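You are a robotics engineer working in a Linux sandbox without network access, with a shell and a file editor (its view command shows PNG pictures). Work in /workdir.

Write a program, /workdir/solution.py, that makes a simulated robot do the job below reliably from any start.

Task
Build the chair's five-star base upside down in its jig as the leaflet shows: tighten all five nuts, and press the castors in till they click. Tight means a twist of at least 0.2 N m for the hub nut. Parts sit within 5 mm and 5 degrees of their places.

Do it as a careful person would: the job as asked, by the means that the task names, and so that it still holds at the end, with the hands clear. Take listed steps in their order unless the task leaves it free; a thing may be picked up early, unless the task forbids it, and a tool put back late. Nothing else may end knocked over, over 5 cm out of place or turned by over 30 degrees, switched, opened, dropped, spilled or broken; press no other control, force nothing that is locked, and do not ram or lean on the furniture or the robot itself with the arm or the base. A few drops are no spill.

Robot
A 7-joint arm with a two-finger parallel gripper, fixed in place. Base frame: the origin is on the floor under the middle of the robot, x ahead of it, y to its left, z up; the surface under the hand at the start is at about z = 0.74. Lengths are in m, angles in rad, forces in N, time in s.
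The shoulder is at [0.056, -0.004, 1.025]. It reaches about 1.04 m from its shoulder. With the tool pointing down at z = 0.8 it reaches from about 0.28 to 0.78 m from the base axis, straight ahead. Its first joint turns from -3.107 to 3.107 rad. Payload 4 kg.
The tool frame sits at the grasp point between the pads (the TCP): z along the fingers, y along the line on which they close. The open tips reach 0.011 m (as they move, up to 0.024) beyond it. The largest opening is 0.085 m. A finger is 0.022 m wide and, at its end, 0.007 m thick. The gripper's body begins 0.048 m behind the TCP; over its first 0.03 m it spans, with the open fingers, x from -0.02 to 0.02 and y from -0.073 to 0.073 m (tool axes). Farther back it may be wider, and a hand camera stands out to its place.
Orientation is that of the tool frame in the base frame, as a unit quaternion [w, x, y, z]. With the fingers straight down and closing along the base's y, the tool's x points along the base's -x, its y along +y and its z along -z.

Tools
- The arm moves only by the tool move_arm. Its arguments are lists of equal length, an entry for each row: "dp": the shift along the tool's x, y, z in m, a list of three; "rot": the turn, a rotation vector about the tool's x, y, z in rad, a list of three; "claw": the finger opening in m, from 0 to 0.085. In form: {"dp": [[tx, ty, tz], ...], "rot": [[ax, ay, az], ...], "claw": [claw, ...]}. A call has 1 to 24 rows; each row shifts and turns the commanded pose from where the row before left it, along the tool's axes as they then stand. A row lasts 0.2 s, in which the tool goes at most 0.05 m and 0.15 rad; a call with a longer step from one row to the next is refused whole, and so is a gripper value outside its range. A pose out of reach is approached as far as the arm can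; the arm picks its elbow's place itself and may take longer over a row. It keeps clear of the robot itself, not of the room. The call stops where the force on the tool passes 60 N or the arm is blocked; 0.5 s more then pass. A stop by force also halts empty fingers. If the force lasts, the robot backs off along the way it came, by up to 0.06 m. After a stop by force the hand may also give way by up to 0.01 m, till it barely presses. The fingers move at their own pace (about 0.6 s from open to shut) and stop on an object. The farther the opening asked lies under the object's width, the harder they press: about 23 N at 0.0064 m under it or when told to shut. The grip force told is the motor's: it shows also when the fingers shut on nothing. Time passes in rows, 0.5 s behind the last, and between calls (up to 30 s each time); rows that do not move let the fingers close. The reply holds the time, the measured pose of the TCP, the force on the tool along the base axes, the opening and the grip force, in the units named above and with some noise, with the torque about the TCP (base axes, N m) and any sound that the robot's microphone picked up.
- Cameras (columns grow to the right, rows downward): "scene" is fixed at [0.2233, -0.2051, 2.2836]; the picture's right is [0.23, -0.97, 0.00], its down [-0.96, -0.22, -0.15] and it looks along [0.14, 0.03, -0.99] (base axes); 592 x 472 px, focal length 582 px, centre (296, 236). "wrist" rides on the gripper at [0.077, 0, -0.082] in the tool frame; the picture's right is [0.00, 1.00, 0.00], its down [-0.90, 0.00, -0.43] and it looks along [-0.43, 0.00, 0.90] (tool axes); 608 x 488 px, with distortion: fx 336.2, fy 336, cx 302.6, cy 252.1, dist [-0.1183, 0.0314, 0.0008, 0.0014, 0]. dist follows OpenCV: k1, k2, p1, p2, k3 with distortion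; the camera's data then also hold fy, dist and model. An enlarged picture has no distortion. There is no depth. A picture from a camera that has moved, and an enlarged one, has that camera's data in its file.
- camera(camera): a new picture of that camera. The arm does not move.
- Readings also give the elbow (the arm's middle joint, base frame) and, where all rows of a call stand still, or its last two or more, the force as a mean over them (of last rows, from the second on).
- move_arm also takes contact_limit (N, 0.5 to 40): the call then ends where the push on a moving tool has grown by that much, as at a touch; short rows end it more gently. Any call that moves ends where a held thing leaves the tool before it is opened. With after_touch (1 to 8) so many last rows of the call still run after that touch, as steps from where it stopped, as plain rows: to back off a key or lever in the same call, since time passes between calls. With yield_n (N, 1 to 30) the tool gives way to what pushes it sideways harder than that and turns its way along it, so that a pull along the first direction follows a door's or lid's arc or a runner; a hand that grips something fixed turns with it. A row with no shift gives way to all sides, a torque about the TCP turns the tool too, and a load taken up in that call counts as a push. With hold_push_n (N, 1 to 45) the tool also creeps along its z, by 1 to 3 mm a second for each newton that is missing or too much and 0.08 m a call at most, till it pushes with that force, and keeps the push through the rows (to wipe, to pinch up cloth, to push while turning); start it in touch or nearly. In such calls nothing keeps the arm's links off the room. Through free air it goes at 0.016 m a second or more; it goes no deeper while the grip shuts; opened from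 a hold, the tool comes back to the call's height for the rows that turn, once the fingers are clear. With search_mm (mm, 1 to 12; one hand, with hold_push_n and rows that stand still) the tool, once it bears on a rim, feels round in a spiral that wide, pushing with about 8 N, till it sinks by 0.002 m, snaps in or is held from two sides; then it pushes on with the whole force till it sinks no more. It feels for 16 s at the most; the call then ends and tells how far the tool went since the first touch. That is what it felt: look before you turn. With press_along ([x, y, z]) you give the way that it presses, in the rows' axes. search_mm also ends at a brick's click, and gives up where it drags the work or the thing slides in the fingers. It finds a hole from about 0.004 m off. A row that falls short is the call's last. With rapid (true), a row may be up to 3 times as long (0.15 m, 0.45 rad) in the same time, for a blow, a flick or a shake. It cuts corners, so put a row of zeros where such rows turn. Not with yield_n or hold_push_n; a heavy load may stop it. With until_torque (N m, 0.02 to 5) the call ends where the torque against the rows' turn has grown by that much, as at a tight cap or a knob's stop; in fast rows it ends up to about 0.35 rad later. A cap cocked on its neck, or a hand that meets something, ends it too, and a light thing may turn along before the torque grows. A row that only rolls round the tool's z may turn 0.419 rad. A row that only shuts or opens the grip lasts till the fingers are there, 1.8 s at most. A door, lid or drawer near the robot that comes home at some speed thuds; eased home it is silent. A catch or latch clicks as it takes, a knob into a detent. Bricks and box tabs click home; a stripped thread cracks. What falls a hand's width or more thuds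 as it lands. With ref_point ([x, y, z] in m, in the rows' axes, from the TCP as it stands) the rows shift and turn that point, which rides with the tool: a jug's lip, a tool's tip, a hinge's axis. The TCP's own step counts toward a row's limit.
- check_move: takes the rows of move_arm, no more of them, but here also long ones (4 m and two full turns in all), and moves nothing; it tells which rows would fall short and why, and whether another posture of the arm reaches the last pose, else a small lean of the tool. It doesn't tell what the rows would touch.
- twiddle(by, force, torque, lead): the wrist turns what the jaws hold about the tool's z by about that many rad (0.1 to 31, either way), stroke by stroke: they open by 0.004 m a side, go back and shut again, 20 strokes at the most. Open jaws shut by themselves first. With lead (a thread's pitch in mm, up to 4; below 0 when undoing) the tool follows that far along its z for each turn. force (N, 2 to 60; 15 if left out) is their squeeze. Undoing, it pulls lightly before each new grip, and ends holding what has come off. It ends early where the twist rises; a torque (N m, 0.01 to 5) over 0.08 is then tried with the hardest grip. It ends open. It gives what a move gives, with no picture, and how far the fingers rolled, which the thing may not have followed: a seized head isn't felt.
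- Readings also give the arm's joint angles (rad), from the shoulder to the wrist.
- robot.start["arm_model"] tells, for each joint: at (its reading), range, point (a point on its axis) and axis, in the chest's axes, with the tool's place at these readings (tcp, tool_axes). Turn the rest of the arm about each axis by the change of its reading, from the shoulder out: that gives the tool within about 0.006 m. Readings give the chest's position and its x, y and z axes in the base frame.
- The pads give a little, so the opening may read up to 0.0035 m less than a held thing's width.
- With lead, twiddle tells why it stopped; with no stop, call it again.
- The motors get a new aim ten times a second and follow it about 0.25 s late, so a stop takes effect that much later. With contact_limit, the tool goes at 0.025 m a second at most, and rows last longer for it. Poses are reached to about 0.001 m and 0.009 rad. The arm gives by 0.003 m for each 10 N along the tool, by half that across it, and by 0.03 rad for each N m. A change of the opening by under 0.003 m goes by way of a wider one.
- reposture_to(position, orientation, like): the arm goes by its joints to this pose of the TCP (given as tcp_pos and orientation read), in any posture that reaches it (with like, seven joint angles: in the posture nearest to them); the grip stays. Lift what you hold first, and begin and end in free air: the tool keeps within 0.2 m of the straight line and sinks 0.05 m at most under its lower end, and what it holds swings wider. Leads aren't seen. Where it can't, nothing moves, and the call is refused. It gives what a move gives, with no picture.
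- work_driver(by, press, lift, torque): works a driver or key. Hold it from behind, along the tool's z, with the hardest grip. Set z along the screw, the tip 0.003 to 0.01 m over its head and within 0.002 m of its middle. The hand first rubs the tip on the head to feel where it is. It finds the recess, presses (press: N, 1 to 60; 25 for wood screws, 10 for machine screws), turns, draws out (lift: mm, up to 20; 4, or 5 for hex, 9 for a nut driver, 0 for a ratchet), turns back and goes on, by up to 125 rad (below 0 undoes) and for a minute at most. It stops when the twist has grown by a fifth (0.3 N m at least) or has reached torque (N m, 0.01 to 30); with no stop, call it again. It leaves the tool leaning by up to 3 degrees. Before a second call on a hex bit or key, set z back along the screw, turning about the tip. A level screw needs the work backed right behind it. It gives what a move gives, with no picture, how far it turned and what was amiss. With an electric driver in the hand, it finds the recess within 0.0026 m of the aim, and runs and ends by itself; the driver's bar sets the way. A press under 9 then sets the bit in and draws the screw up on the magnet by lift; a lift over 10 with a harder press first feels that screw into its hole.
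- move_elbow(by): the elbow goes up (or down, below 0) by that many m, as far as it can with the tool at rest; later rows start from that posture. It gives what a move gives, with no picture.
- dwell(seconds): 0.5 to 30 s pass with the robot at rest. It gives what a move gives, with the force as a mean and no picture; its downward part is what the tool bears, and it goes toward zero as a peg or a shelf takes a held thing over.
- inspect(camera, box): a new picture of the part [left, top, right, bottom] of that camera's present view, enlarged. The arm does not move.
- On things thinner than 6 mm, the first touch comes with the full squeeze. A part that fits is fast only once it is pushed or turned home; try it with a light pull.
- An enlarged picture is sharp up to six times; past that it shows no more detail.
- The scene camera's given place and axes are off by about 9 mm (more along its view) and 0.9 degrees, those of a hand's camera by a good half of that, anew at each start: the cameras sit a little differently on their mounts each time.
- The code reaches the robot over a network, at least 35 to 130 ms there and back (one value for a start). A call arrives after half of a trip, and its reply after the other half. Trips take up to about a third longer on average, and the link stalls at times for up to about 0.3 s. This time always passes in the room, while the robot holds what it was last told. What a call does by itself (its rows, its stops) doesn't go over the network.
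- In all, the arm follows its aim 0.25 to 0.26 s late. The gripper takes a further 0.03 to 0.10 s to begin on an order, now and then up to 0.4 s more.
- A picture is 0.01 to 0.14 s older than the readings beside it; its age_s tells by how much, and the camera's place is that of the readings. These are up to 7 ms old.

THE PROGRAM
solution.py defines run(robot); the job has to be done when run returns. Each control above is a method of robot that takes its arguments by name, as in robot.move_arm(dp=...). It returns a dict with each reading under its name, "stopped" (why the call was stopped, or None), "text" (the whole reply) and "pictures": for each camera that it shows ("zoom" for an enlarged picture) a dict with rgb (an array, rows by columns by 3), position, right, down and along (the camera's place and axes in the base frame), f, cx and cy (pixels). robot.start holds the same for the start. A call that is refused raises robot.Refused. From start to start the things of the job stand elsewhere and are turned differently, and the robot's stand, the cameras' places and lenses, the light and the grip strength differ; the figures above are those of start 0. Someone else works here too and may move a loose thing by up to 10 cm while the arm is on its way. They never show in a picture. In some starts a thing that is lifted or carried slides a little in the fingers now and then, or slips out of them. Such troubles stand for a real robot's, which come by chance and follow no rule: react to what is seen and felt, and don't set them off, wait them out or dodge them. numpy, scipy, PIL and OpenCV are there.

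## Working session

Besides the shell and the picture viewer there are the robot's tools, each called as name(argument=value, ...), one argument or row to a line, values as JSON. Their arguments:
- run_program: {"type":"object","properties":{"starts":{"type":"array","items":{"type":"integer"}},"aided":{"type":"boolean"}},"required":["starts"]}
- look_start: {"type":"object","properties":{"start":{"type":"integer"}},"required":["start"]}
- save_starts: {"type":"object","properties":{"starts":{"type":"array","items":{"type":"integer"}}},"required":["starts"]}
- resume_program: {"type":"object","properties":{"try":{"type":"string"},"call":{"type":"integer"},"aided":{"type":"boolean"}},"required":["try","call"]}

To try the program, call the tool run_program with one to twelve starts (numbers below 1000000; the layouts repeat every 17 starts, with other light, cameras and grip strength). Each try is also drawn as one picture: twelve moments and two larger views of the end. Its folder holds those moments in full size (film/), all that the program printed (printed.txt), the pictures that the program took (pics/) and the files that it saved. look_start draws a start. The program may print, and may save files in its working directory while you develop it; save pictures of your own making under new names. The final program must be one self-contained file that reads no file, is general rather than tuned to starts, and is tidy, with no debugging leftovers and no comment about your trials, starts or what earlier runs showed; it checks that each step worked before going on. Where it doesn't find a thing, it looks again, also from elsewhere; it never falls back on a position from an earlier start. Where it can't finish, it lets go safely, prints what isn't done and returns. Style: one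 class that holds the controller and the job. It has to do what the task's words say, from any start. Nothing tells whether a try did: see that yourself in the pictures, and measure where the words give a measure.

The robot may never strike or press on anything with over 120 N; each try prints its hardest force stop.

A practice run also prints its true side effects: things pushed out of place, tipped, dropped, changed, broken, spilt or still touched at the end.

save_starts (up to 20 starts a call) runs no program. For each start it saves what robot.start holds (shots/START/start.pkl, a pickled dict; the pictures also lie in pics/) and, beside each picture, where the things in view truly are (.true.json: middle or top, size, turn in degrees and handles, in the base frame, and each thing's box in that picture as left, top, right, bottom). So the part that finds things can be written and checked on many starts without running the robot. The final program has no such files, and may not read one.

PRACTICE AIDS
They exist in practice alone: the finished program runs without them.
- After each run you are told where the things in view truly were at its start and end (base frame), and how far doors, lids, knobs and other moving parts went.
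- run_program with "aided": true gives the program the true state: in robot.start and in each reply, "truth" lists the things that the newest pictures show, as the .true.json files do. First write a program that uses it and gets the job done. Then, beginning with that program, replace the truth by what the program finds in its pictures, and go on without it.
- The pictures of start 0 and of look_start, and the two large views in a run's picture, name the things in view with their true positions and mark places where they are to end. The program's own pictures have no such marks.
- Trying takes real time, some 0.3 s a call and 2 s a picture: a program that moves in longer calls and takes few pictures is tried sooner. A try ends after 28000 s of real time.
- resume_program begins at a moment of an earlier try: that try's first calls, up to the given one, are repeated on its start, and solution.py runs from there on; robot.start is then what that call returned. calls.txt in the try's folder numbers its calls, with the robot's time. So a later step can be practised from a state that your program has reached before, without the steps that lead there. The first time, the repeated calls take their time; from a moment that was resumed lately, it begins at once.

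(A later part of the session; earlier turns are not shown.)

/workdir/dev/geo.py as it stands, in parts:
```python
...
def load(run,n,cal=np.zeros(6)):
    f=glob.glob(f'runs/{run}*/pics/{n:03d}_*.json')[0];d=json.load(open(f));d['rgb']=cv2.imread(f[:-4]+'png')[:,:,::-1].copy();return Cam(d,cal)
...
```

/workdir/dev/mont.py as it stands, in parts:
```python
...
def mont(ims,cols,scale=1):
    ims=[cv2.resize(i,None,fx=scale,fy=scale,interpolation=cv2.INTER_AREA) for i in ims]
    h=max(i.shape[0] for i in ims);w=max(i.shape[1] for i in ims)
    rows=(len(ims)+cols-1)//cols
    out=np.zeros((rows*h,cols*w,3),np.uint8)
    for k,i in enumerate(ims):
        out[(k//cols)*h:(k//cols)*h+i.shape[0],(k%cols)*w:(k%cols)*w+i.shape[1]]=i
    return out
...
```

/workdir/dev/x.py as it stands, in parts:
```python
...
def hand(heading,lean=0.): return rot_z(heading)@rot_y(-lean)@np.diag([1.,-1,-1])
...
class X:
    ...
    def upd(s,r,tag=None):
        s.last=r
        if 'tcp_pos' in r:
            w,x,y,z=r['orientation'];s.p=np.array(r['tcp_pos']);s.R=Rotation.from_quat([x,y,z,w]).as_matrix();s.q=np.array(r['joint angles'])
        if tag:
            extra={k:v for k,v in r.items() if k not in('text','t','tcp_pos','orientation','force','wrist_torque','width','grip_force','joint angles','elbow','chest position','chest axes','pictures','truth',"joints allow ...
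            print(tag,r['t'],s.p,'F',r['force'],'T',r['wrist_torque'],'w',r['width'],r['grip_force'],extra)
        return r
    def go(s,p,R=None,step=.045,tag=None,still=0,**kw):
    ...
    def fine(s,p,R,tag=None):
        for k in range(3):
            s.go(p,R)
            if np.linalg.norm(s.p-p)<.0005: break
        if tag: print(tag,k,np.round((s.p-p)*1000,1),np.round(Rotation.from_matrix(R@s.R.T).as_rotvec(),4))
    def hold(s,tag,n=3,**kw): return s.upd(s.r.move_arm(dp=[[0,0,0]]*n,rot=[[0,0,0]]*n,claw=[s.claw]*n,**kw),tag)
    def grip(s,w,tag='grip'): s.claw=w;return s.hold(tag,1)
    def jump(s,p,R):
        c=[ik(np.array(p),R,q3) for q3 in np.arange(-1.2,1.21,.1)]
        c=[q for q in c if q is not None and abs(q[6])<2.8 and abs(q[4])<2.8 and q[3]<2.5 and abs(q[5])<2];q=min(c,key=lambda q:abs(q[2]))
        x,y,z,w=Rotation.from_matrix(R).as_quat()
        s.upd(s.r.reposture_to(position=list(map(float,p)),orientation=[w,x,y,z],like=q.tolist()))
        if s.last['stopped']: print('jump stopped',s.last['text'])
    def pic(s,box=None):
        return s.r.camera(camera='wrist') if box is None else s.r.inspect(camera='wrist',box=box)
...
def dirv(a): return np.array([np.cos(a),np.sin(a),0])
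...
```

```bash
cd /workdir; cat dev/x.py; echo ------; cat solution.py | tail -120; echo -----; cat dev/dims2.py; cat dev/hubplan.py
```

```text
import numpy as np
from scipy.spatial.transform import Rotation
def turn(v): return Rotation.from_rotvec(v).as_matrix()
def rot_z(a):
    c,s=np.cos(a),np.sin(a);return np.array([[c,-s,0],[s,c,0],[0,0,1.]])
def rot_y(a):
    c,s=np.cos(a),np.sin(a);return np.array([[c,0,s],[0,1.,0],[-s,0,c]])
def hand(heading,lean=0.): return rot_z(heading)@rot_y(-lean)@np.diag([1.,-1,-1])
def wrap(a): return (a+np.pi)%(2*np.pi)-np.pi
class Arm:
    def __init__(s,start):
        m=start['arm_model'];chest=np.array(start['chest position'])
        s.at=np.array(m['at']);s.low,s.high=np.array(m['range']).T
        s.points=np.array(m['point'])+chest;s.axes=np.array(m['axis']);s.axes/=np.linalg.norm(s.axes,axis=1)[:,None]
        s.tcp=np.array(m['tcp'])+chest;s.R0=Rotation.from_matrix(np.array(m['tool_axes']).T).as_matrix()
        s.K=np.array([np.cross(np.eye(3),a) for a in s.axes]);s.K2=s.K@s.K
    def fk(s,q):
        d=(q-s.at)[:,None,None];r=np.eye(3)+np.sin(d)*s.K+(1-np.cos(d))*s.K2
        R=np.eye(3);t=np.zeros(3);A=np.zeros((7,3));P=np.zeros((7,3))
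        for i in range(7):
            A[i]=R@s.axes[i];P[i]=R@s.points[i]+t;R=R@r[i];t=P[i]-R@s.points[i]
        return R@s.tcp+t,R@s.R0,A,P
S=np.array([.06,0,1.0247]);L1,L2,L3=.4207,.3144,.3095
def ik(p,R,q3=0.,flip=False):
    w=p-L3*R[:,2]-S;c4=(w@w-L1*L1-L2*L2)/(2*L1*L2)
    if abs(c4)>1: return None
    q4=np.arccos(c4);a=L2*np.sin(q4)*np.cos(q3);b=-L2*np.sin(q4)*np.sin(q3);c=L1+L2*c4;rho=np.hypot(w[0],w[1])
    if abs(b)>=rho: return None
    q1=np.arctan2(w[1],w[0])-np.arcsin(b/rho);q2=np.arctan2(np.sqrt(rho*rho-b*b),w[2])-np.arctan2(a,c)
    M=(rot_z(q1)@rot_y(q2)@rot_z(-q3)@rot_y(q4)).T@R@rot_z(np.pi)
    sg=-1 if flip else 1
    q6=sg*np.arccos(np.clip(M[2,2],-1,1));q5=-np.arctan2(sg*M[1,2],sg*M[0,2]);q7=np.arctan2(sg*M[2,1],-sg*M[2,0])
    return np.array([q1,q2,q3,q4,q5,q6,q7])
def tip_of(w):
    y=.037-(.0854-w)/2;return .011+np.sqrt(.0575**2-y*y)-.044
def hand_points(w):
    y0=w/2;t=tip_of(w);pts=[]
    def slab(hx,a,b,n):
        for u in np.linspace(0,1,n):
            y,z=np.array(a)*(1-u)+np.array(b)*u
            for x in np.linspace(-hx,hx,5): pts.extend([[x,y,z],[x,-y,z]])
    slab(.011,(y0,t),(y0,t-.0375),8);slab(.011,(y0+.007,t),(y0+.013,t-.033),8)
    slab(.0135,(y0+.013,t-.033),(y0+.031,t-.048),6);slab(.0135,(y0+.031,t-.048),(.07,-.085),8)
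    slab(.0195,(y0+.003,t-.040),(y0+.014,t-.044),3);slab(.0195,(y0+.003,t-.040),(.01,-.07),8);slab(.0195,(y0+.014,t-.044),(.02,-.08),8)
    for z in(-.078,-.1,-.13):
        for a in np.arange(0,6.28,.3): pts.append([.04*np.cos(a),.04*np.sin(a),z])
    return np.array(pts)
import time
class X:
    def __init__(s,robot):
        s.r=robot;s.upd(robot.start);s.claw=.085
    def upd(s,r,tag=None):
        s.last=r
        if 'tcp_pos' in r:
            w,x,y,z=r['orientation'];s.p=np.array(r['tcp_pos']);s.R=Rotation.from_quat([x,y,z,w]).as_matrix();s.q=np.array(r['joint angles'])
        if tag:
            extra={k:v for k,v in r.items() if k not in('text','t','tcp_pos','orientation','force','wrist_torque','width','grip_force','joint angles','elbow','chest position','chest axes','pictures','truth',"joints allow a turn about the tool's z of") and v is not None}
            print(tag,r['t'],s.p,'F',r['force'],'T',r['wrist_torque'],'w',r['width'],r['grip_force'],extra)
        return r
    def go(s,p,R=None,step=.045,tag=None,still=0,**kw):
        R=s.R if R is None else R
        rv=Rotation.from_matrix(s.R.T@R).as_rotvec();d=np.array(p)-s.p
        n=max(1,int(np.ceil(max(np.linalg.norm(d)/step,np.linalg.norm(rv)/.14))));dp=[];Rk=s.R
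        for k in range(n): dp.append((Rk.T@d/n).tolist());Rk=Rk@turn(rv/n)
        rot=[(rv/n).tolist()]*n+[[0,0,0]]*still;dp+=[[0,0,0]]*still
        for i in range(0,len(dp),24):
            r=s.upd(s.r.move_arm(dp=dp[i:i+24],rot=rot[i:i+24],claw=[s.claw]*len(dp[i:i+24]),**kw),tag)
            if r['stopped']: break
        return r
    def fine(s,p,R,tag=None):
        for k in range(3):
            s.go(p,R)
            if np.linalg.norm(s.p-p)<.0005: break
        if tag: print(tag,k,np.round((s.p-p)*1000,1),np.round(Rotation.from_matrix(R@s.R.T).as_rotvec(),4))
    def hold(s,tag,n=3,**kw): return s.upd(s.r.move_arm(dp=[[0,0,0]]*n,rot=[[0,0,0]]*n,claw=[s.claw]*n,**kw),tag)
    def grip(s,w,tag='grip'): s.claw=w;return s.hold(tag,1)
    def jump(s,p,R):
        c=[ik(np.array(p),R,q3) for q3 in np.arange(-1.2,1.21,.1)]
        c=[q for q in c if q is not None and abs(q[6])<2.8 and abs(q[4])<2.8 and q[3]<2.5 and abs(q[5])<2];q=min(c,key=lambda q:abs(q[2]))
        x,y,z,w=Rotation.from_matrix(R).as_quat()
        s.upd(s.r.reposture_to(position=list(map(float,p)),orientation=[w,x,y,z],like=q.tolist()))
        if s.last['stopped']: print('jump stopped',s.last['text'])
    def pic(s,box=None):
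        return s.r.camera(camera='wrist') if box is None else s.r.inspect(camera='wrist',box=box)
    def weigh(s,tag): s.upd(s.r.dwell(seconds=2),tag)
Z=np.array([0,0,1.]);J=np.array([.57553,-.1496,.752])
def dirv(a): return np.array([np.cos(a),np.sin(a),0])
def servo(x,pt,local,R,steps,tol=.00025,n=8,say=True):
    errs=[]
    for dz in steps:
        x.go(pt+Z*dz-x.R@local,x.R if dz<.008 else R);e=x.p+x.R@local-pt-Z*dz;errs.append(np.round(e*1e3,1).tolist())
    for k in range(n):
        if np.hypot(*e[:2])<tol: break
        x.go(x.p-e*[1,1,0]-Z*.0001);e=x.p+x.R@local-pt-Z*dz;errs.append(np.round(e*1e3,1).tolist())
    if say: print('servo',errs)
    return e
------
import numpy as np
from scipy.spatial.transform import Rotation
def turn(v): return Rotation.from_rotvec(v).as_matrix()
def rot_z(a):
    c,s=np.cos(a),np.sin(a);return np.array([[c,-s,0],[s,c,0],[0,0,1.]])
def rot_y(a):
    c,s=np.cos(a),np.sin(a);return np.array([[c,0,s],[0,1.,0],[-s,0,c]])
def hand(heading,lean=0.): return rot_z(heading)@rot_y(-lean)@np.diag([1.,-1,-1])
def wrap(a): return (a+np.pi)%(2*np.pi)-np.pi
class Arm:
    def __init__(s,start):
        m=start['arm_model'];chest=np.array(start['chest position'])
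        s.at=np.array(m['at']);s.low,s.high=np.array(m['range']).T
        s.points=np.array(m['point'])+chest;s.axes=np.array(m['axis']);s.axes/=np.linalg.norm(s.axes,axis=1)[:,None]
        s.tcp=np.array(m['tcp'])+chest;s.R0=Rotation.from_matrix(np.array(m['tool_axes']).T).as_matrix()
        s.K=np.array([np.cross(np.eye(3),a) for a in s.axes]);s.K2=s.K@s.K
    def fk(s,q):
        d=(q-s.at)[:,None,None];r=np.eye(3)+np.sin(d)*s.K+(1-np.cos(d))*s.K2
        R=np.eye(3);t=np.zeros(3);A=np.zeros((7,3));P=np.zeros((7,3))
        for i in range(7):
            A[i]=R@s.axes[i];P[i]=R@s.points[i]+t;R=R@r[i];t=P[i]-R@s.points[i]
        return R@s.tcp+t,R@s.R0,A,P
S=np.array([.06,0,1.0247]);L1,L2,L3=.4207,.3144,.3095
def ik(p,R,q3=0.,flip=False):
    w=p-L3*R[:,2]-S;c4=(w@w-L1*L1-L2*L2)/(2*L1*L2)
    if abs(c4)>1: return None
    q4=np.arccos(c4);a=L2*np.sin(q4)*np.cos(q3);b=-L2*np.sin(q4)*np.sin(q3);c=L1+L2*c4;rho=np.hypot(w[0],w[1])
    if abs(b)>=rho: return None
    q1=np.arctan2(w[1],w[0])-np.arcsin(b/rho);q2=np.arctan2(np.sqrt(rho*rho-b*b),w[2])-np.arctan2(a,c)
    M=(rot_z(q1)@rot_y(q2)@rot_z(-q3)@rot_y(q4)).T@R@rot_z(np.pi)
    sg=-1 if flip else 1
    q6=sg*np.arccos(np.clip(M[2,2],-1,1));q5=-np.arctan2(sg*M[1,2],sg*M[0,2]);q7=np.arctan2(sg*M[2,1],-sg*M[2,0])
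    return np.array([q1,q2,q3,q4,q5,q6,q7])
def tip_of(w):
    y=.037-(.0854-w)/2;return .011+np.sqrt(.0575**2-y*y)-.044
def hand_points(w):
    y0=w/2;t=tip_of(w);pts=[]
    def slab(hx,a,b,n):
        for u in np.linspace(0,1,n):
            y,z=np.array(a)*(1-u)+np.array(b)*u
            for x in np.linspace(-hx,hx,5): pts.extend([[x,y,z],[x,-y,z]])
    slab(.011,(y0,t),(y0,t-.0375),8);slab(.011,(y0+.007,t),(y0+.013,t-.033),8)
    slab(.0135,(y0+.013,t-.033),(y0+.031,t-.048),6);slab(.0135,(y0+.031,t-.048),(.07,-.085),8)
    slab(.0195,(y0+.003,t-.040),(y0+.014,t-.044),3);slab(.0195,(y0+.003,t-.040),(.01,-.07),8);slab(.0195,(y0+.014,t-.044),(.02,-.08),8)
    for z in(-.078,-.1,-.13):
        for a in np.arange(0,6.28,.3): pts.append([.04*np.cos(a),.04*np.sin(a),z])
    return np.array(pts)
import time
class X:
    def __init__(s,robot):
        s.r=robot;s.upd(robot.start);s.claw=.085
    def upd(s,r,tag=None):
        s.last=r
        if 'tcp_pos' in r:
            w,x,y,z=r['orientation'];s.p=np.array(r['tcp_pos']);s.R=Rotation.from_quat([x,y,z,w]).as_matrix();s.q=np.array(r['joint angles'])
        if tag:
            extra={k:v for k,v in r.items() if k not in('text','t','tcp_pos','orientation','force','wrist_torque','width','grip_force','joint angles','elbow','chest position','chest axes','pictures','truth',"joints allow a turn about the tool's z of") and v is not None}
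            print(tag,r['t'],s.p,'F',r['force'],'T',r['wrist_torque'],'w',r['width'],r['grip_force'],extra)
        return r
    def go(s,p,R=None,step=.045,tag=None,still=0,**kw):
        R=s.R if R is None else R
        rv=Rotation.from_matrix(s.R.T@R).as_rotvec();d=np.array(p)-s.p
        n=max(1,int(np.ceil(max(np.linalg.norm(d)/step,np.linalg.norm(rv)/.14))));dp=[];Rk=s.R
        for k in range(n): dp.append((Rk.T@d/n).tolist());Rk=Rk@turn(rv/n)
        rot=[(rv/n).tolist()]*n+[[0,0,0]]*still;dp+=[[0,0,0]]*still
        for i in range(0,len(dp),24):
            r=s.upd(s.r.move_arm(dp=dp[i:i+24],rot=rot[i:i+24],claw=[s.claw]*len(dp[i:i+24]),**kw),tag)
            if r['stopped']: break
        return r
    def fine(s,p,R,tag=None):
        for k in range(3):
            s.go(p,R)
            if np.linalg.norm(s.p-p)<.0005: break
        if tag: print(tag,k,np.round((s.p-p)*1000,1),np.round(Rotation.from_matrix(R@s.R.T).as_rotvec(),4))
    def hold(s,tag,n=3,**kw): return s.upd(s.r.move_arm(dp=[[0,0,0]]*n,rot=[[0,0,0]]*n,claw=[s.claw]*n,**kw),tag)
    def grip(s,w,tag='grip'): s.claw=w;return s.hold(tag,1)
    def jump(s,p,R):
        c=[ik(np.array(p),R,q3) for q3 in np.arange(-1.2,1.21,.1)]
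        c=[q for q in c if q is not None and abs(q[6])<2.8 and abs(q[4])<2.8 and q[3]<2.5 and abs(q[5])<2];q=min(c,key=lambda q:abs(q[2]))
        x,y,z,w=Rotation.from_matrix(R).as_quat()
        s.upd(s.r.reposture_to(position=list(map(float,p)),orientation=[w,x,y,z],like=q.tolist()))
        if s.last['stopped']: print('jump stopped',s.last['text'])
    def pic(s,box=None):
        return s.r.camera(camera='wrist') if box is None else s.r.inspect(camera='wrist',box=box)
    def weigh(s,tag): s.upd(s.r.dwell(seconds=2),tag)
Z=np.array([0,0,1.]);J=np.array([.57553,-.1496,.752])
def dirv(a): return np.array([np.cos(a),np.sin(a),0])
def servo(x,pt,local,R,steps,tol=.00025,n=8,say=True):
    errs=[]
    for dz in steps:
        x.go(pt+Z*dz-x.R@local,x.R if dz<.008 else R);e=x.p+x.R@local-pt-Z*dz;errs.append(np.round(e*1e3,1).tolist())
    for k in range(n):
        if np.hypot(*e[:2])<tol: break
        x.go(x.p-e*[1,1,0]-Z*.0001);e=x.p+x.R@local-pt-Z*dz;errs.append(np.round(e*1e3,1).tolist())
    if say: print('servo',errs)
    return e
def run(robot):
    x=X(robot)
    h=np.array([.39263,.13661,.74]);a=1.51668;R=hand(a+np.pi);g=h+dirv(a)*.078+Z*.028
    x.claw=.05;x.jump(g+Z*.14,R);x.go(g+Z*.06,R);x.pic();x.go(g+Z*.03,R);x.go(g+Z*.01,R);x.go(g,R);x.grip(0);x.hold('held');x.pic()
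    loc=x.R.T@(h-x.p);loc[1]=0;print(loc)
    x.go(g+Z*.03,R,step=.015);x.pic();x.go(g+Z*.15,R)
    a=np.pi*.6-.02;R=hand(a+np.pi);stud=np.array([.5756,-.14955,.811])+dirv(np.pi*.6-.028)*.066;g=stud-R@loc
    x.jump(g+Z*.1,R);x.go(g+Z*.02+dirv(a)*.06,R);x.pic();x.go(g+Z*.02,R)
    servo(x,stud,loc,R,(.012,.008,.005,.002,.0007));x.pic();x.pic([202,0,405,162])
    er,et=dirv(a),dirv(a+np.pi/2)
    def say(tag):
        r=x.hold(None,6);e=x.p+x.R@loc-stud;F=np.array(r['mean force']);print(tag,np.round([e@er*1e3,e@et*1e3,e[2]*1e3],1),np.round([F@er,F@et,F[2]],2));return F
    say('above')
    for k in range(3): x.go(x.p-Z*.002);say('in')
    c=x.p.copy()
    for d in(er,-er,et,-et):
        for k in range(10):
            x.go(x.p+d*.0004);F=say('  side')
            if F@d<-1.2: break
        x.go(c);print()
    x.pic()
-----
from geo import *
S=pickle.load(open('runs/004_start0/shots.pkl','rb'));cal=np.load('dev/cal0.npy')
S3=pickle.load(open('runs/003_start0/shots.pkl','rb'))
C=lambda t:[Cam(d,cal) for d in S if d['tag']==t]
def rrect(x0,x1,y0,y1,z,n=8,m=.003):
    return cat([line([x0+m,y0,z],[x1-m,y0,z],n),line([x1,y0+m,z],[x1,y1-m,z],n),line([x1-m,y1,z],[x0+m,y1,z],n),line([x0,y1-m,z],[x0,y0+m,z],n)])
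def jig(x,c):
    W=lambda e:xf(five(e),Rz(x['yaw']),[x['x'],x['y'],0])
    def outl(z): return W(cat([line([.105,-x['h'],z],[.28,-x['h'],z],16),line([.28,x['h'],z],[.105,x['h'],z],16),line([x['L'],-.02,z],[x['L'],.02,z],6),circle([0,0,z],x['rd'],8,.34,.92)]))
    top=outl(x['zt']);bot=outl(.74)
    st=W(xf(rrect(x['s0'],x['s1'],-x['sh'],x['sh'],x['zs'],5,.002),Rz(np.pi/5)))
    pad=W(rrect(x['p0'],x['p1'],-x['ph'],x['ph'],x['zp']))
    return stack([(top,facing(top,c)<0),(st,facing(st,c)<-.05),(pad,facing(pad,c)<-.05)])
cams=C('jig')+C('pad')+[Cam(d,cal) for d in S3[:10]+S3[11:13]]
x=fitdims(jig,dict(x=.5755,y=-.1497,yaw=np.pi,h=.028,L=.295,rd=.1,zt=.752,s0=.079,s1=.088,sh=.018,zs=.758,p0=.225,p1=.287,ph=.024,zp=.76),cams,ws=(6,4,3,2,2))
fitdims(jig,x,[cams[i] for i in (0,7,8,9,-1,-2)],ws=(),draw='dev/v1.png',sc=.8) if 0 else None
from mont import mont
ims=[]
for c in [cams[i] for i in (0,7,8,9,-1,-2)]:
    im=np.ascontiguousarray(c.rgb[:,:,::-1]);P,T,vis=jig(x,c)
    for u in c.proj(P): cv2.circle(im,tuple((u.clip(-999,999)*16).round().astype(int)),14,(0,0,255),-1,cv2.LINE_AA,4)
    ims.append(im)
def castor(x,c):
    R=Rz(x['yaw'])@Rot.from_rotvec([x['rx'],x['ry'],0]).as_matrix();t=np.array([x['x'],x['y'],x['z']]);items=[]
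    X=Rot.from_rotvec([np.pi/2,0,0]).as_matrix()
    loc=R.T@(c.p-t);sg=np.sign(loc[1]);out=abs(loc[1])>.04
    for s in(1,-1):
        for yy,side in((s*x['wo'],s),(s*x['wi'],-s)):
            e=xf(circle([0,0,0],x['r'],40),X,[0,yy,0]);rad=e[0]*[1,0,1]/x['r'];v=loc-e[0];v/=np.linalg.norm(v,axis=1)[:,None]
            fr=(rad*v).sum(1);items.append((xf(e,R,t),fr>.15))
        e=xf(circle([0,0,0],x['rcap'],24),X,[0,s*x['wc'],0]);items.append((xf(e,R,t),out and sg==s))
        v=loc*[1,0,1];D=np.linalg.norm(v);a=np.arctan2(v[2],v[0]);b=np.arccos(x['r']/D)
        for k in(1,-1):
            q=x['r']*np.array([np.cos(a+k*b),0,np.sin(a+k*b)]);items.append((xf(line(q+[0,s*.012,0],q+[0,s*.022,0],5),R,t),(not out) or sg==s))
    return stack(items)
fitdims(castor,dict(x=.3335,y=-.367,z=.811,yaw=-.087,rx=0,ry=0,wo=.0245,wi=.01,r=.025,rcap=.012,wc=.026),C('castor'),ws=(12,8,6,4,3,2,2),draw='dev/v2.png',sc=.8)
def nut(x,c):
    return stack([(circle([x['x'],x['y'],x['z']],x['rb'],30),True)])
fitdims(nut,dict(x=.401,y=.026,z=.754,rb=.0058),C('nut'),ws=(8,4,3))
cv2.imwrite('dev/v1.png',mont(ims,3,.8))
from kin import *
import json,pickle
st=pickle.load(open('shots/0/start.pkl','rb'));print(ik(np.array(st['tcp_pos']),hand(np.pi)),st['joint angles'])
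for s in range(17):
    h=[t for t in json.load(open(f'shots/{s}/pics/000_scene.true.json'))['things'] if t['name']=='base hub'][0]
    v=np.radians(h['yaw']-90);c=np.array(h['centre'][:2])-.0085*np.array([np.cos(v),np.sin(v)]);rad=np.arctan2(c[1],c[0]-.06)
    studs=c+.066*np.array([[np.cos(v+k*2*np.pi/5),np.sin(v+k*2*np.pi/5)] for k in range(5)])
    out=[]
    for zt in(.036,.042,.048):
      best=(-1,)
      for dh in np.radians(np.arange(-60,61,4)):
        for lean in np.radians(np.arange(0,56,2)):
            R=hand(rad+dh,lean);mid=np.r_[c,.74+zt]
            p=mid+np.r_[-np.tan(lean)*0*R[:2,0],0]-R[:,2]*.008
            if np.linalg.norm(p-L3*R[:,2]-S)>.727: continue
            P=np.vstack([hand_points(.074),hand_points(.058)])@R.T+p
            d=np.hypot(np.maximum(0,np.linalg.norm(P[:,None,:2]-studs,axis=2).min(1)-.004),np.maximum(0,P[:,2]-.80)).min()
            if min(d,.008)>best[0]+1e-5: best=(round(min(d,.008),4),round(np.degrees(dh)),round(np.degrees(lean)))
            break
      out.append(best)
    print(s,round(np.hypot(c[0]-.06,c[1]),3),round(np.degrees((v-rad+np.pi/5)%(2*np.pi/5)-np.pi/5)),out)
```

View /workdir/start0/pics/000_scene.png

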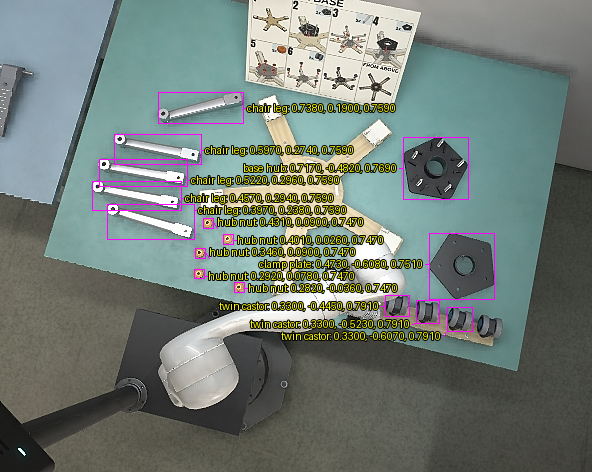

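```bash
cd /workdir; cat runs/008_start0/calls.txt | tail -30 | cut -c1-200; wc -l runs/008_start0/calls.txt; tail -45 runs/008_start0/printed.txt; ls runs/008_start0/pics; cat dev/show.py dev/mont.py; ls runs/004_start0/pics | wc -l; python3 - <<'E'
import pickle
S=pickle.load(open('runs/004_start0/shots.pkl','rb'))
print([(i,d['tag']) for i,d in enumerate(S)])
E
```

```text
87 117.3 s move_arm
88 119.1 s move_arm
89 120.0 s move_arm
90 120.8 s move_arm
91 122.7 s move_arm
92 123.5 s move_arm
93 125.3 s move_arm
94 126.2 s move_arm
95 128.0 s move_arm
96 128.8 s move_arm
97 130.7 s move_arm
98 131.5 s move_arm
99 133.3 s move_arm
100 134.2 s move_arm
101 136.0 s move_arm
102 136.9 s move_arm
103 138.7 s move_arm
104 139.6 s move_arm
105 140.4 s move_arm
106 142.3 s move_arm
107 143.1 s move_arm
108 145.0 s move_arm
109 145.8 s move_arm
110 147.6 s move_arm
111 148.5 s move_arm
112 150.3 s move_arm
113 151.2 s move_arm
114 153.0 s move_arm
115 153.8 s move_arm
116 154.0 s camera
116 runs/008_start0/calls.txt
grip 56.2 [0.3953 0.2141 0.7675] F [-0.1, 0.2, -0.8] T [0.02, -0.02, -0.01] w 0.0283 22.6 {'mean force': [0.3, -0.09, 0.1]}
held 57.4 [0.3953 0.2141 0.7675] F [0.1, 0.1, 0.4] T [-0.02, 0.0, 0.01] w 0.0283 23.2 {'mean force': [0.03, -0.04, -0.14]}
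[0.07747208 0.         0.02761121]
servo [[-0.5, -1.8, 1.2], [-0.6, 0.1, 0.2], [0.5, -0.8, 0.4], [-0.3, 0.2, -0.8], [0.8, 0.4, -0.1], [-0.1, -1.0, 0.0], [-0.4, 1.5, 0.4], [0.3, -0.7, 0.4], [0.2, -0.8, 0.5], [-0.3, 0.3, 0.8], [-0.0, 0.2, -0.1]]
above [ 0.1 -0.   0.6] [ 0.14  0.12 -2.55]
in [-0.2 -0.  -1.1] [ 0.39  0.01 -2.76]
in [-0.3  0.2 -2.9] [-0.07 -0.07 -2.74]
in [-0.5  0.2 -4.7] [-0.03 -0.11 -2.69]
  side [-0.5  0.2 -4.7] [-0.02 -0.12 -2.75]
  side [ 0.8 -0.3 -4.9] [-0.11  0.   -2.56]
  side [ 1.8 -0.4 -5.3] [-0.23  0.04 -2.7 ]
  side [ 1.8 -0.4 -5.3] [-0.04  0.07 -2.87]
  side [ 1.8 -0.4 -5.3] [-0.24  0.27 -2.78]
  side [ 1.9 -0.2 -5.3] [-2.49 -0.12 -3.2 ]

  side [-0.4  0.  -4.8] [-0.02 -0.04 -2.58]
  side [-0.4  0.  -4.8] [-0.03  0.07 -2.38]
  side [-0.6  0.3 -4.9] [ 2.18 -0.09 -2.38]

  side [-0.6  0.3 -4.5] [ 0.19  0.01 -2.56]
  side [-0.6  0.3 -4.5] [ 0.26 -0.14 -2.72]
  side [-0.6  0.3 -4.5] [-0.08 -0.02 -2.67]
  side [-0.8  1.2 -4.4] [ 0.06 -0.22 -2.76]
  side [-0.8  1.2 -4.4] [-0.19 -0.07 -2.54]
  side [-0.6  1.7 -4.3] [-0.2  -0.92 -2.69]
  side [-0.6  1.7 -4.3] [-0.04 -1.39 -2.89]

  side [-0.5  0.7 -5.2] [ 0.04 -0.04 -2.55]
  side [-0.6 -0.1 -4.8] [ 0.08  0.06 -2.48]
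  side [-0.6 -0.1 -4.8] [ 0.06 -0.07 -2.91]
  side [-0.6 -0.1 -4.8] [ 0.1  -0.03 -2.46]
  side [-0.7 -0.6 -4.6] [ 0.4   1.45 -2.73]

045_wrist.json
045_wrist.png
052_wrist.json
052_wrist.png
054_wrist.json
054_wrist.png
059_wrist.json
059_wrist.png
074_wrist.json
074_wrist.png
075_zoom.json
075_zoom.png
139_wrist.json
139_wrist.png
import sys,glob,cv2
sys.path.insert(0,'dev')
from mont import mont
# show.py out cols scale files...
cv2.imwrite(sys.argv[1],mont([cv2.imread(f) for f in sys.argv[4:]],int(sys.argv[2]),float(sys.argv[3])))
import pickle,cv2,numpy as np,sys
def mont(ims,cols,scale=1):
    ims=[cv2.resize(i,None,fx=scale,fy=scale,interpolation=cv2.INTER_AREA) for i in ims]
    h=max(i.shape[0] for i in ims);w=max(i.shape[1] for i in ims)
    rows=(len(ims)+cols-1)//cols
    out=np.zeros((rows*h,cols*w,3),np.uint8)
    for k,i in enumerate(ims):
        out[(k//cols)*h:(k//cols)*h+i.shape[0],(k%cols)*w:(k%cols)*w+i.shape[1]]=i
    return out
if __name__=='__main__':
    for cam in('scene','wrist'):
        ims=[]
        for s in range(17):
            d=pickle.load(open(f'shots/{s}/start.pkl','rb'))
            im=d['pictures'][cam]['rgb'][:,:,::-1].copy()
            cv2.putText(im,str(s),(5,25),0,1,(0,0,255),2)
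            ims.append(im)
            if cam=='scene': print(s,d['tcp_pos'],d['orientation'],d['joint angles'],d['chest position'],d['pictures']['scene']['position'],d['pictures']['scene']['f'],d['pictures']['wrist']['f'],d['pictures']['wrist']['rgb'].shape,d['pictures']['scene']['rgb'].shape)
        cv2.imwrite(f'dev/{cam}_a.png',mont(ims[:9],3,0.9))
        cv2.imwrite(f'dev/{cam}_b.png',mont(ims[9:],3,0.9))
68
[(0, 'jig'), (1, 'jig'), (2, 'jig'), (3, 'jig'), (4, 'jig'), (5, 'jig'), (6, 'jig'), (7, 'pad'), (8, 'pad'), (9, 'pad'), (10, 'hub'), (11, 'hub'), (12, 'hub'), (13, 'hub'), (14, 'hub'), (15, 'plate'), (16, 'plate'), (17, 'plate'), (18, 'plate'), (19, 'castor'), (20, 'castor'), (21, 'castor'), (22, 'castor'), (23, 'castor'), (24, 'castor'), (25, 'leg'), (26, 'leg'), (27, 'leg'), (28, 'leg'), (29, 'leg'), (30, 'nut'), (31, 'nut')]
```

```bash
cd /workdir; python3 - <<'E'
import pickle,sys,cv2
sys.path.insert(0,'dev')
from mont import mont
S=pickle.load(open('runs/004_start0/shots.pkl','rb'))
cv2.imwrite('dev/v.png',mont([S[i]['rgb'][:,:,::-1] for i in (19,20,21,22,23,24)],3,.85))
E
ls runs/002_start0/pics | head -30
```

```text
000_scene.json
000_scene.png
000_wrist.json
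000_wrist.png
001_zoom.json
001_zoom.png
002_zoom.json
002_zoom.png
003_zoom.json
003_zoom.png
004_zoom.json
004_zoom.png
005_zoom.json
005_zoom.png
006_zoom.json
006_zoom.png
007_zoom.json
007_zoom.png
008_zoom.json
008_zoom.png
009_zoom.json
009_zoom.png
010_zoom.json
010_zoom.png
```

View /workdir/dev/v.png

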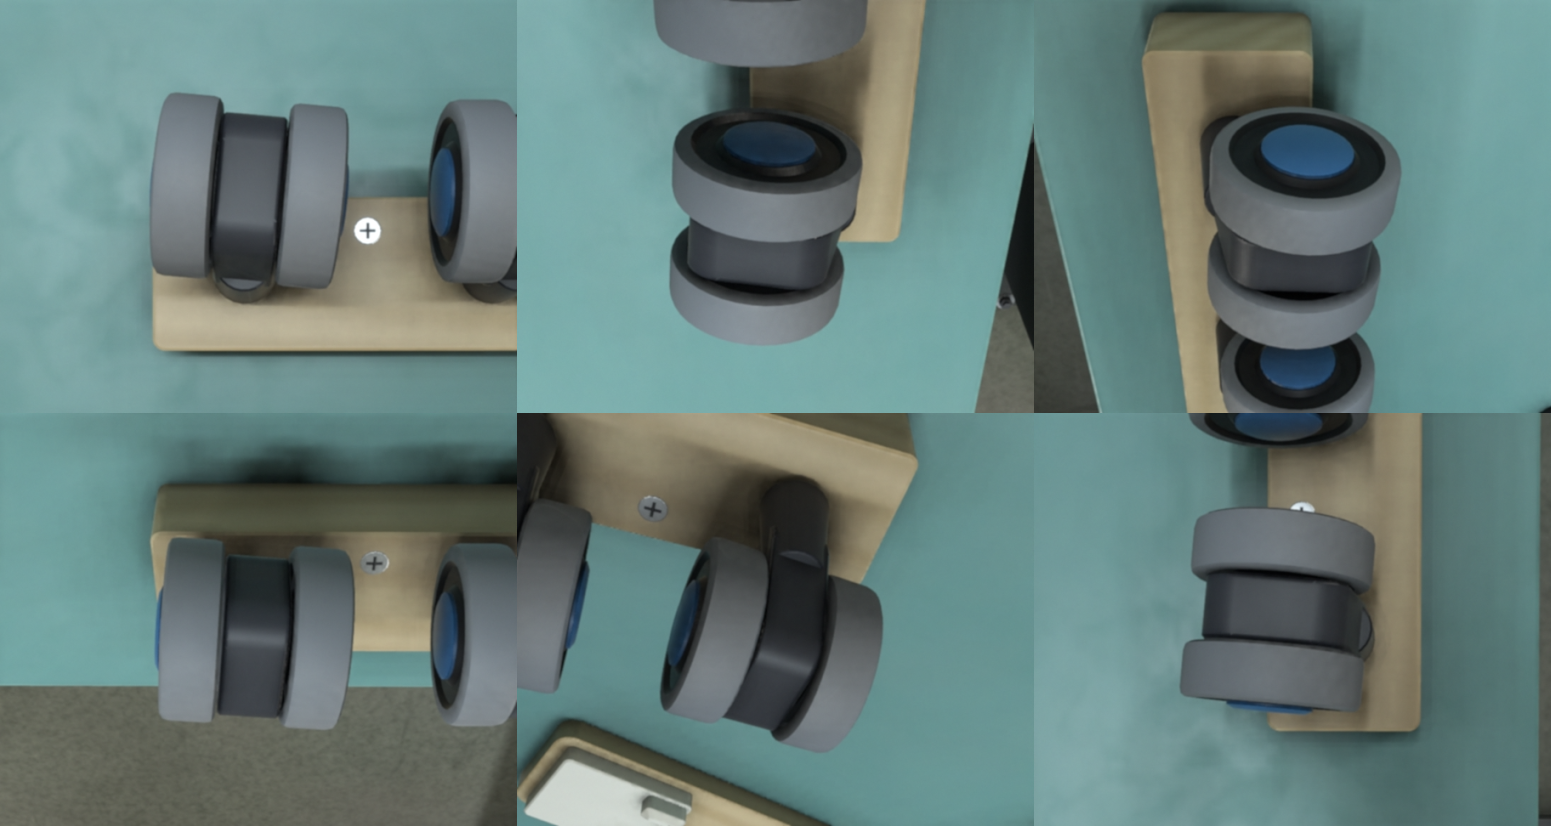

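```bash
cd /workdir; cp dev/x.py solution.py; cat >> solution.py <<'E'
def run(robot):
    x=X(robot);x.claw=0
    r=x.r.move_arm(dp=[[0,0,0]],rot=[[0,0,0]],claw=[0]);x.upd(r,'start')
    def say(tag):
        r=x.hold(None,5);print(tag,np.round(x.p,4),r['mean force'],r['wrist_torque'],r['width'],r.get('sound'));return np.array(r['mean force'])
    for k in range(14):
        x.go(x.p-Z*(.006 if x.p[2]>.797 else .002),step=.003);F=say('down')
        if F[2]>1: break
    x.pic();x.grip(.05);x.go(x.p+Z*.06);x.pic();
    a=np.pi*.6;sock=J+dirv(a)*.27;sock[2]=.798
    x.go(sock+Z*.08+dirv(a)*.02,hand(a+np.pi));x.pic();x.pic([202,100,405,262])
    c=np.array([.3336,-.3667,.810]);R=hand(np.pi-.093,-.3);x.claw=.066
    x.go(x.p+Z*.08);x.jump(c+Z*.15,R);x.go(c-R[:,2]*.07,R);x.pic();x.go(c-R[:,2]*.04,R);x.go(c-R[:,2]*.02,R);x.fine(c,R,'at');x.pic();x.grip(0);say('held');x.pic()
    for k in range(5): x.go(x.p+Z*.008);say('up')
    x.pic();x.go(x.p+Z*.08);x.pic();x.pic([202,100,405,262]);x.r.camera(camera='scene')
E
```

```text
(no output)
```

resume_program(
  try="008_start0",
  call=115,
)

```text
start 0: the program ran to its end; ended at 224 s after 56 calls; force stops 0; side effects: star castor0 is still touched; picture: runs/009_start0/film.png
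truly, at the start (base frame, m): base hub middle [0.717, -0.482, 0.769], turned -51.0 degrees; clamp plate middle [0.473, -0.608, 0.751], turned -92.0 degrees; chair leg middle [0.397, 0.238, 0.759], turned 87.0 degrees; chair leg middle [0.457, 0.294, 0.759], turned 92.0 degrees; chair leg middle [0.522, 0.296, 0.759], turned 93.0 degrees; chair leg middle [0.597, 0.274, 0.759], turned 92.0 degrees; chair leg middle [0.738, 0.19, 0.759], turned 117.0 degrees; hub nut middle [0.282, -0.036, 0.747], turned -74.0 degrees; twin castor middle [0.33, -0.367, 0.791], turned -5.0 degrees; hub nut middle [0.431, 0.09, 0.747], turned -83.0 degrees; twin castor middle [0.33, -0.445, 0.791], turned 0.0 degrees; hub nut middle [0.292, 0.078, 0.747], turned -107.0 degrees; twin castor middle [0.33, -0.523, 0.791], turned 5.0 degrees; hub nut middle [0.401, 0.026, 0.747], turned -83.0 degrees; twin castor middle [0.33, -0.607, 0.791], turned -5.0 degrees; hub nut middle [0.346, 0.09, 0.747], turned -101.0 degrees
truly, at the end (base frame, m): base hub middle [0.573, -0.157, 0.781], turned -20.0 degrees; clamp plate middle [0.473, -0.608, 0.751], turned -92.0 degrees; chair leg middle [0.525, 0.01, 0.779], turned 108.0 degrees; chair leg middle [0.457, 0.294, 0.759], turned 92.0 degrees; chair leg middle [0.522, 0.296, 0.759], turned 93.0 degrees; chair leg middle [0.597, 0.274, 0.759], turned 92.0 degrees; chair leg middle [0.738, 0.19, 0.759], turned 117.0 degrees; hub nut middle [0.282, -0.036, 0.747], turned -74.0 degrees; twin castor middle [0.332, -0.365, 0.91], turned -5.0 degrees; hub nut middle [0.431, 0.09, 0.747], turned -83.0 degrees; twin castor middle [0.33, -0.445, 0.791], turned 0.0 degrees; hub nut middle [0.292, 0.078, 0.747], turned -107.0 degrees; twin castor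 middle [0.33, -0.523, 0.791], turned 5.0 degrees; hub nut middle [0.401, 0.026, 0.747], turned -83.0 degrees; twin castor middle [0.33, -0.607, 0.791], turned -5.0 degrees; hub nut middle [0.346, 0.09, 0.747], turned -101.0 degrees
start 154.7 [ 0.5344 -0.0117  0.833 ] F [-0.2, -0.6, -2.6] T [-0.04, -0.01, 0.03] w 0.0282 23.1 {'mean force': [-0.32, -0.11, -2.54]}
down [ 0.5347 -0.0117  0.8284] [-0.04, 0.35, -2.77] [-0.01, 0.0, 0.04] 0.0282 None
down [ 0.5348 -0.0118  0.8217] [0.03, -0.01, -2.39] [-0.04, -0.02, 0.0] 0.0282 None
down [ 0.535  -0.0128  0.8159] [-0.02, -0.22, -2.42] [-0.02, 0.01, -0.03] 0.0282 None
down [ 0.5353 -0.0124  0.8097] [-0.09, 0.11, -2.5] [0.02, 0.01, -0.02] 0.0282 None
down [ 0.5344 -0.0126  0.8035] [-0.01, 0.05, -2.53] [-0.03, 0.0, -0.03] 0.0282 None
down [ 0.5344 -0.012   0.7968] [0.04, 0.24, -2.75] [0.01, -0.03, 0.02] 0.0282 None
down [ 0.535 -0.013  0.796] [0.12, 0.12, -2.49] [-0.02, -0.01, 0.04] 0.0282 None
down [ 0.5345 -0.0127  0.7933] [-0.84, -0.36, -1.15] [0.06, 0.03, 0.05] 0.0282 None
down [ 0.5343 -0.0125  0.7922] [-1.01, 0.64, -1.35] [0.08, 0.0, 0.09] 0.0282 None
down [ 0.5342 -0.0122  0.7905] [-1.52, 0.46, 1.17] [0.02, -0.03, 0.12] 0.0282 None
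grip 183.5 [ 0.5341 -0.0123  0.7907] F [0.6, -0.2, -0.4] T [0.03, 0.01, -0.01] w 0.0502 0.1 {'mean force': [-0.03, -0.07, -0.71]}
at 2 [ 0.7 -0.1  0. ] [ 0.0025 -0.0047 -0.0036]
grip 207.6 [ 0.3343 -0.3671  0.8102] F [-0.4, -0.1, 0.4] T [0.0, -0.02, -0.01] w 0.0521 22.1 {'mean force': [-0.04, -0.12, 0.23]}
held [ 0.3343 -0.3671  0.8102] [0.1, -0.02, 0.27] [-0.05, 0.0, -0.02] 0.0521 None
up [ 0.3345 -0.3671  0.8182] [0.23, -0.07, -1.18] [0.0, 0.01, -0.01] 0.0521 None
up [ 0.3344 -0.3668  0.8262] [0.17, -0.17, -1.27] [0.01, -0.03, 0.0] 0.0521 None
up [ 0.3342 -0.3661  0.8342] [0.0, -0.24, -1.19] [0.01, 0.04, 0.01] 0.0521 None
up [ 0.3344 -0.3658  0.8417] [0.2, -0.16, -1.37] [-0.01, -0.03, -0.01] 0.0521 None
up [ 0.3343 -0.366   0.8495] [-0.08, 0.16, -1.45] [0.02, 0.01, -0.04] 0.0521 None
```

```bash
cd /workdir; ls runs/009_start0/pics/*.png; python3 dev/show.py dev/v.png 4 .7 $(ls runs/009_start0/pics/*.png | grep -v -e /000 | tail -12)
```

```text
runs/009_start0/pics/164_wrist.png
runs/009_start0/pics/168_wrist.png
runs/009_start0/pics/170_wrist.png
runs/009_start0/pics/171_zoom.png
runs/009_start0/pics/176_wrist.png
runs/009_start0/pics/182_wrist.png
runs/009_start0/pics/185_wrist.png
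runs/009_start0/pics/197_wrist.png
runs/009_start0/pics/200_wrist.png
runs/009_start0/pics/201_zoom.png
runs/009_start0/pics/202_scene.png
```

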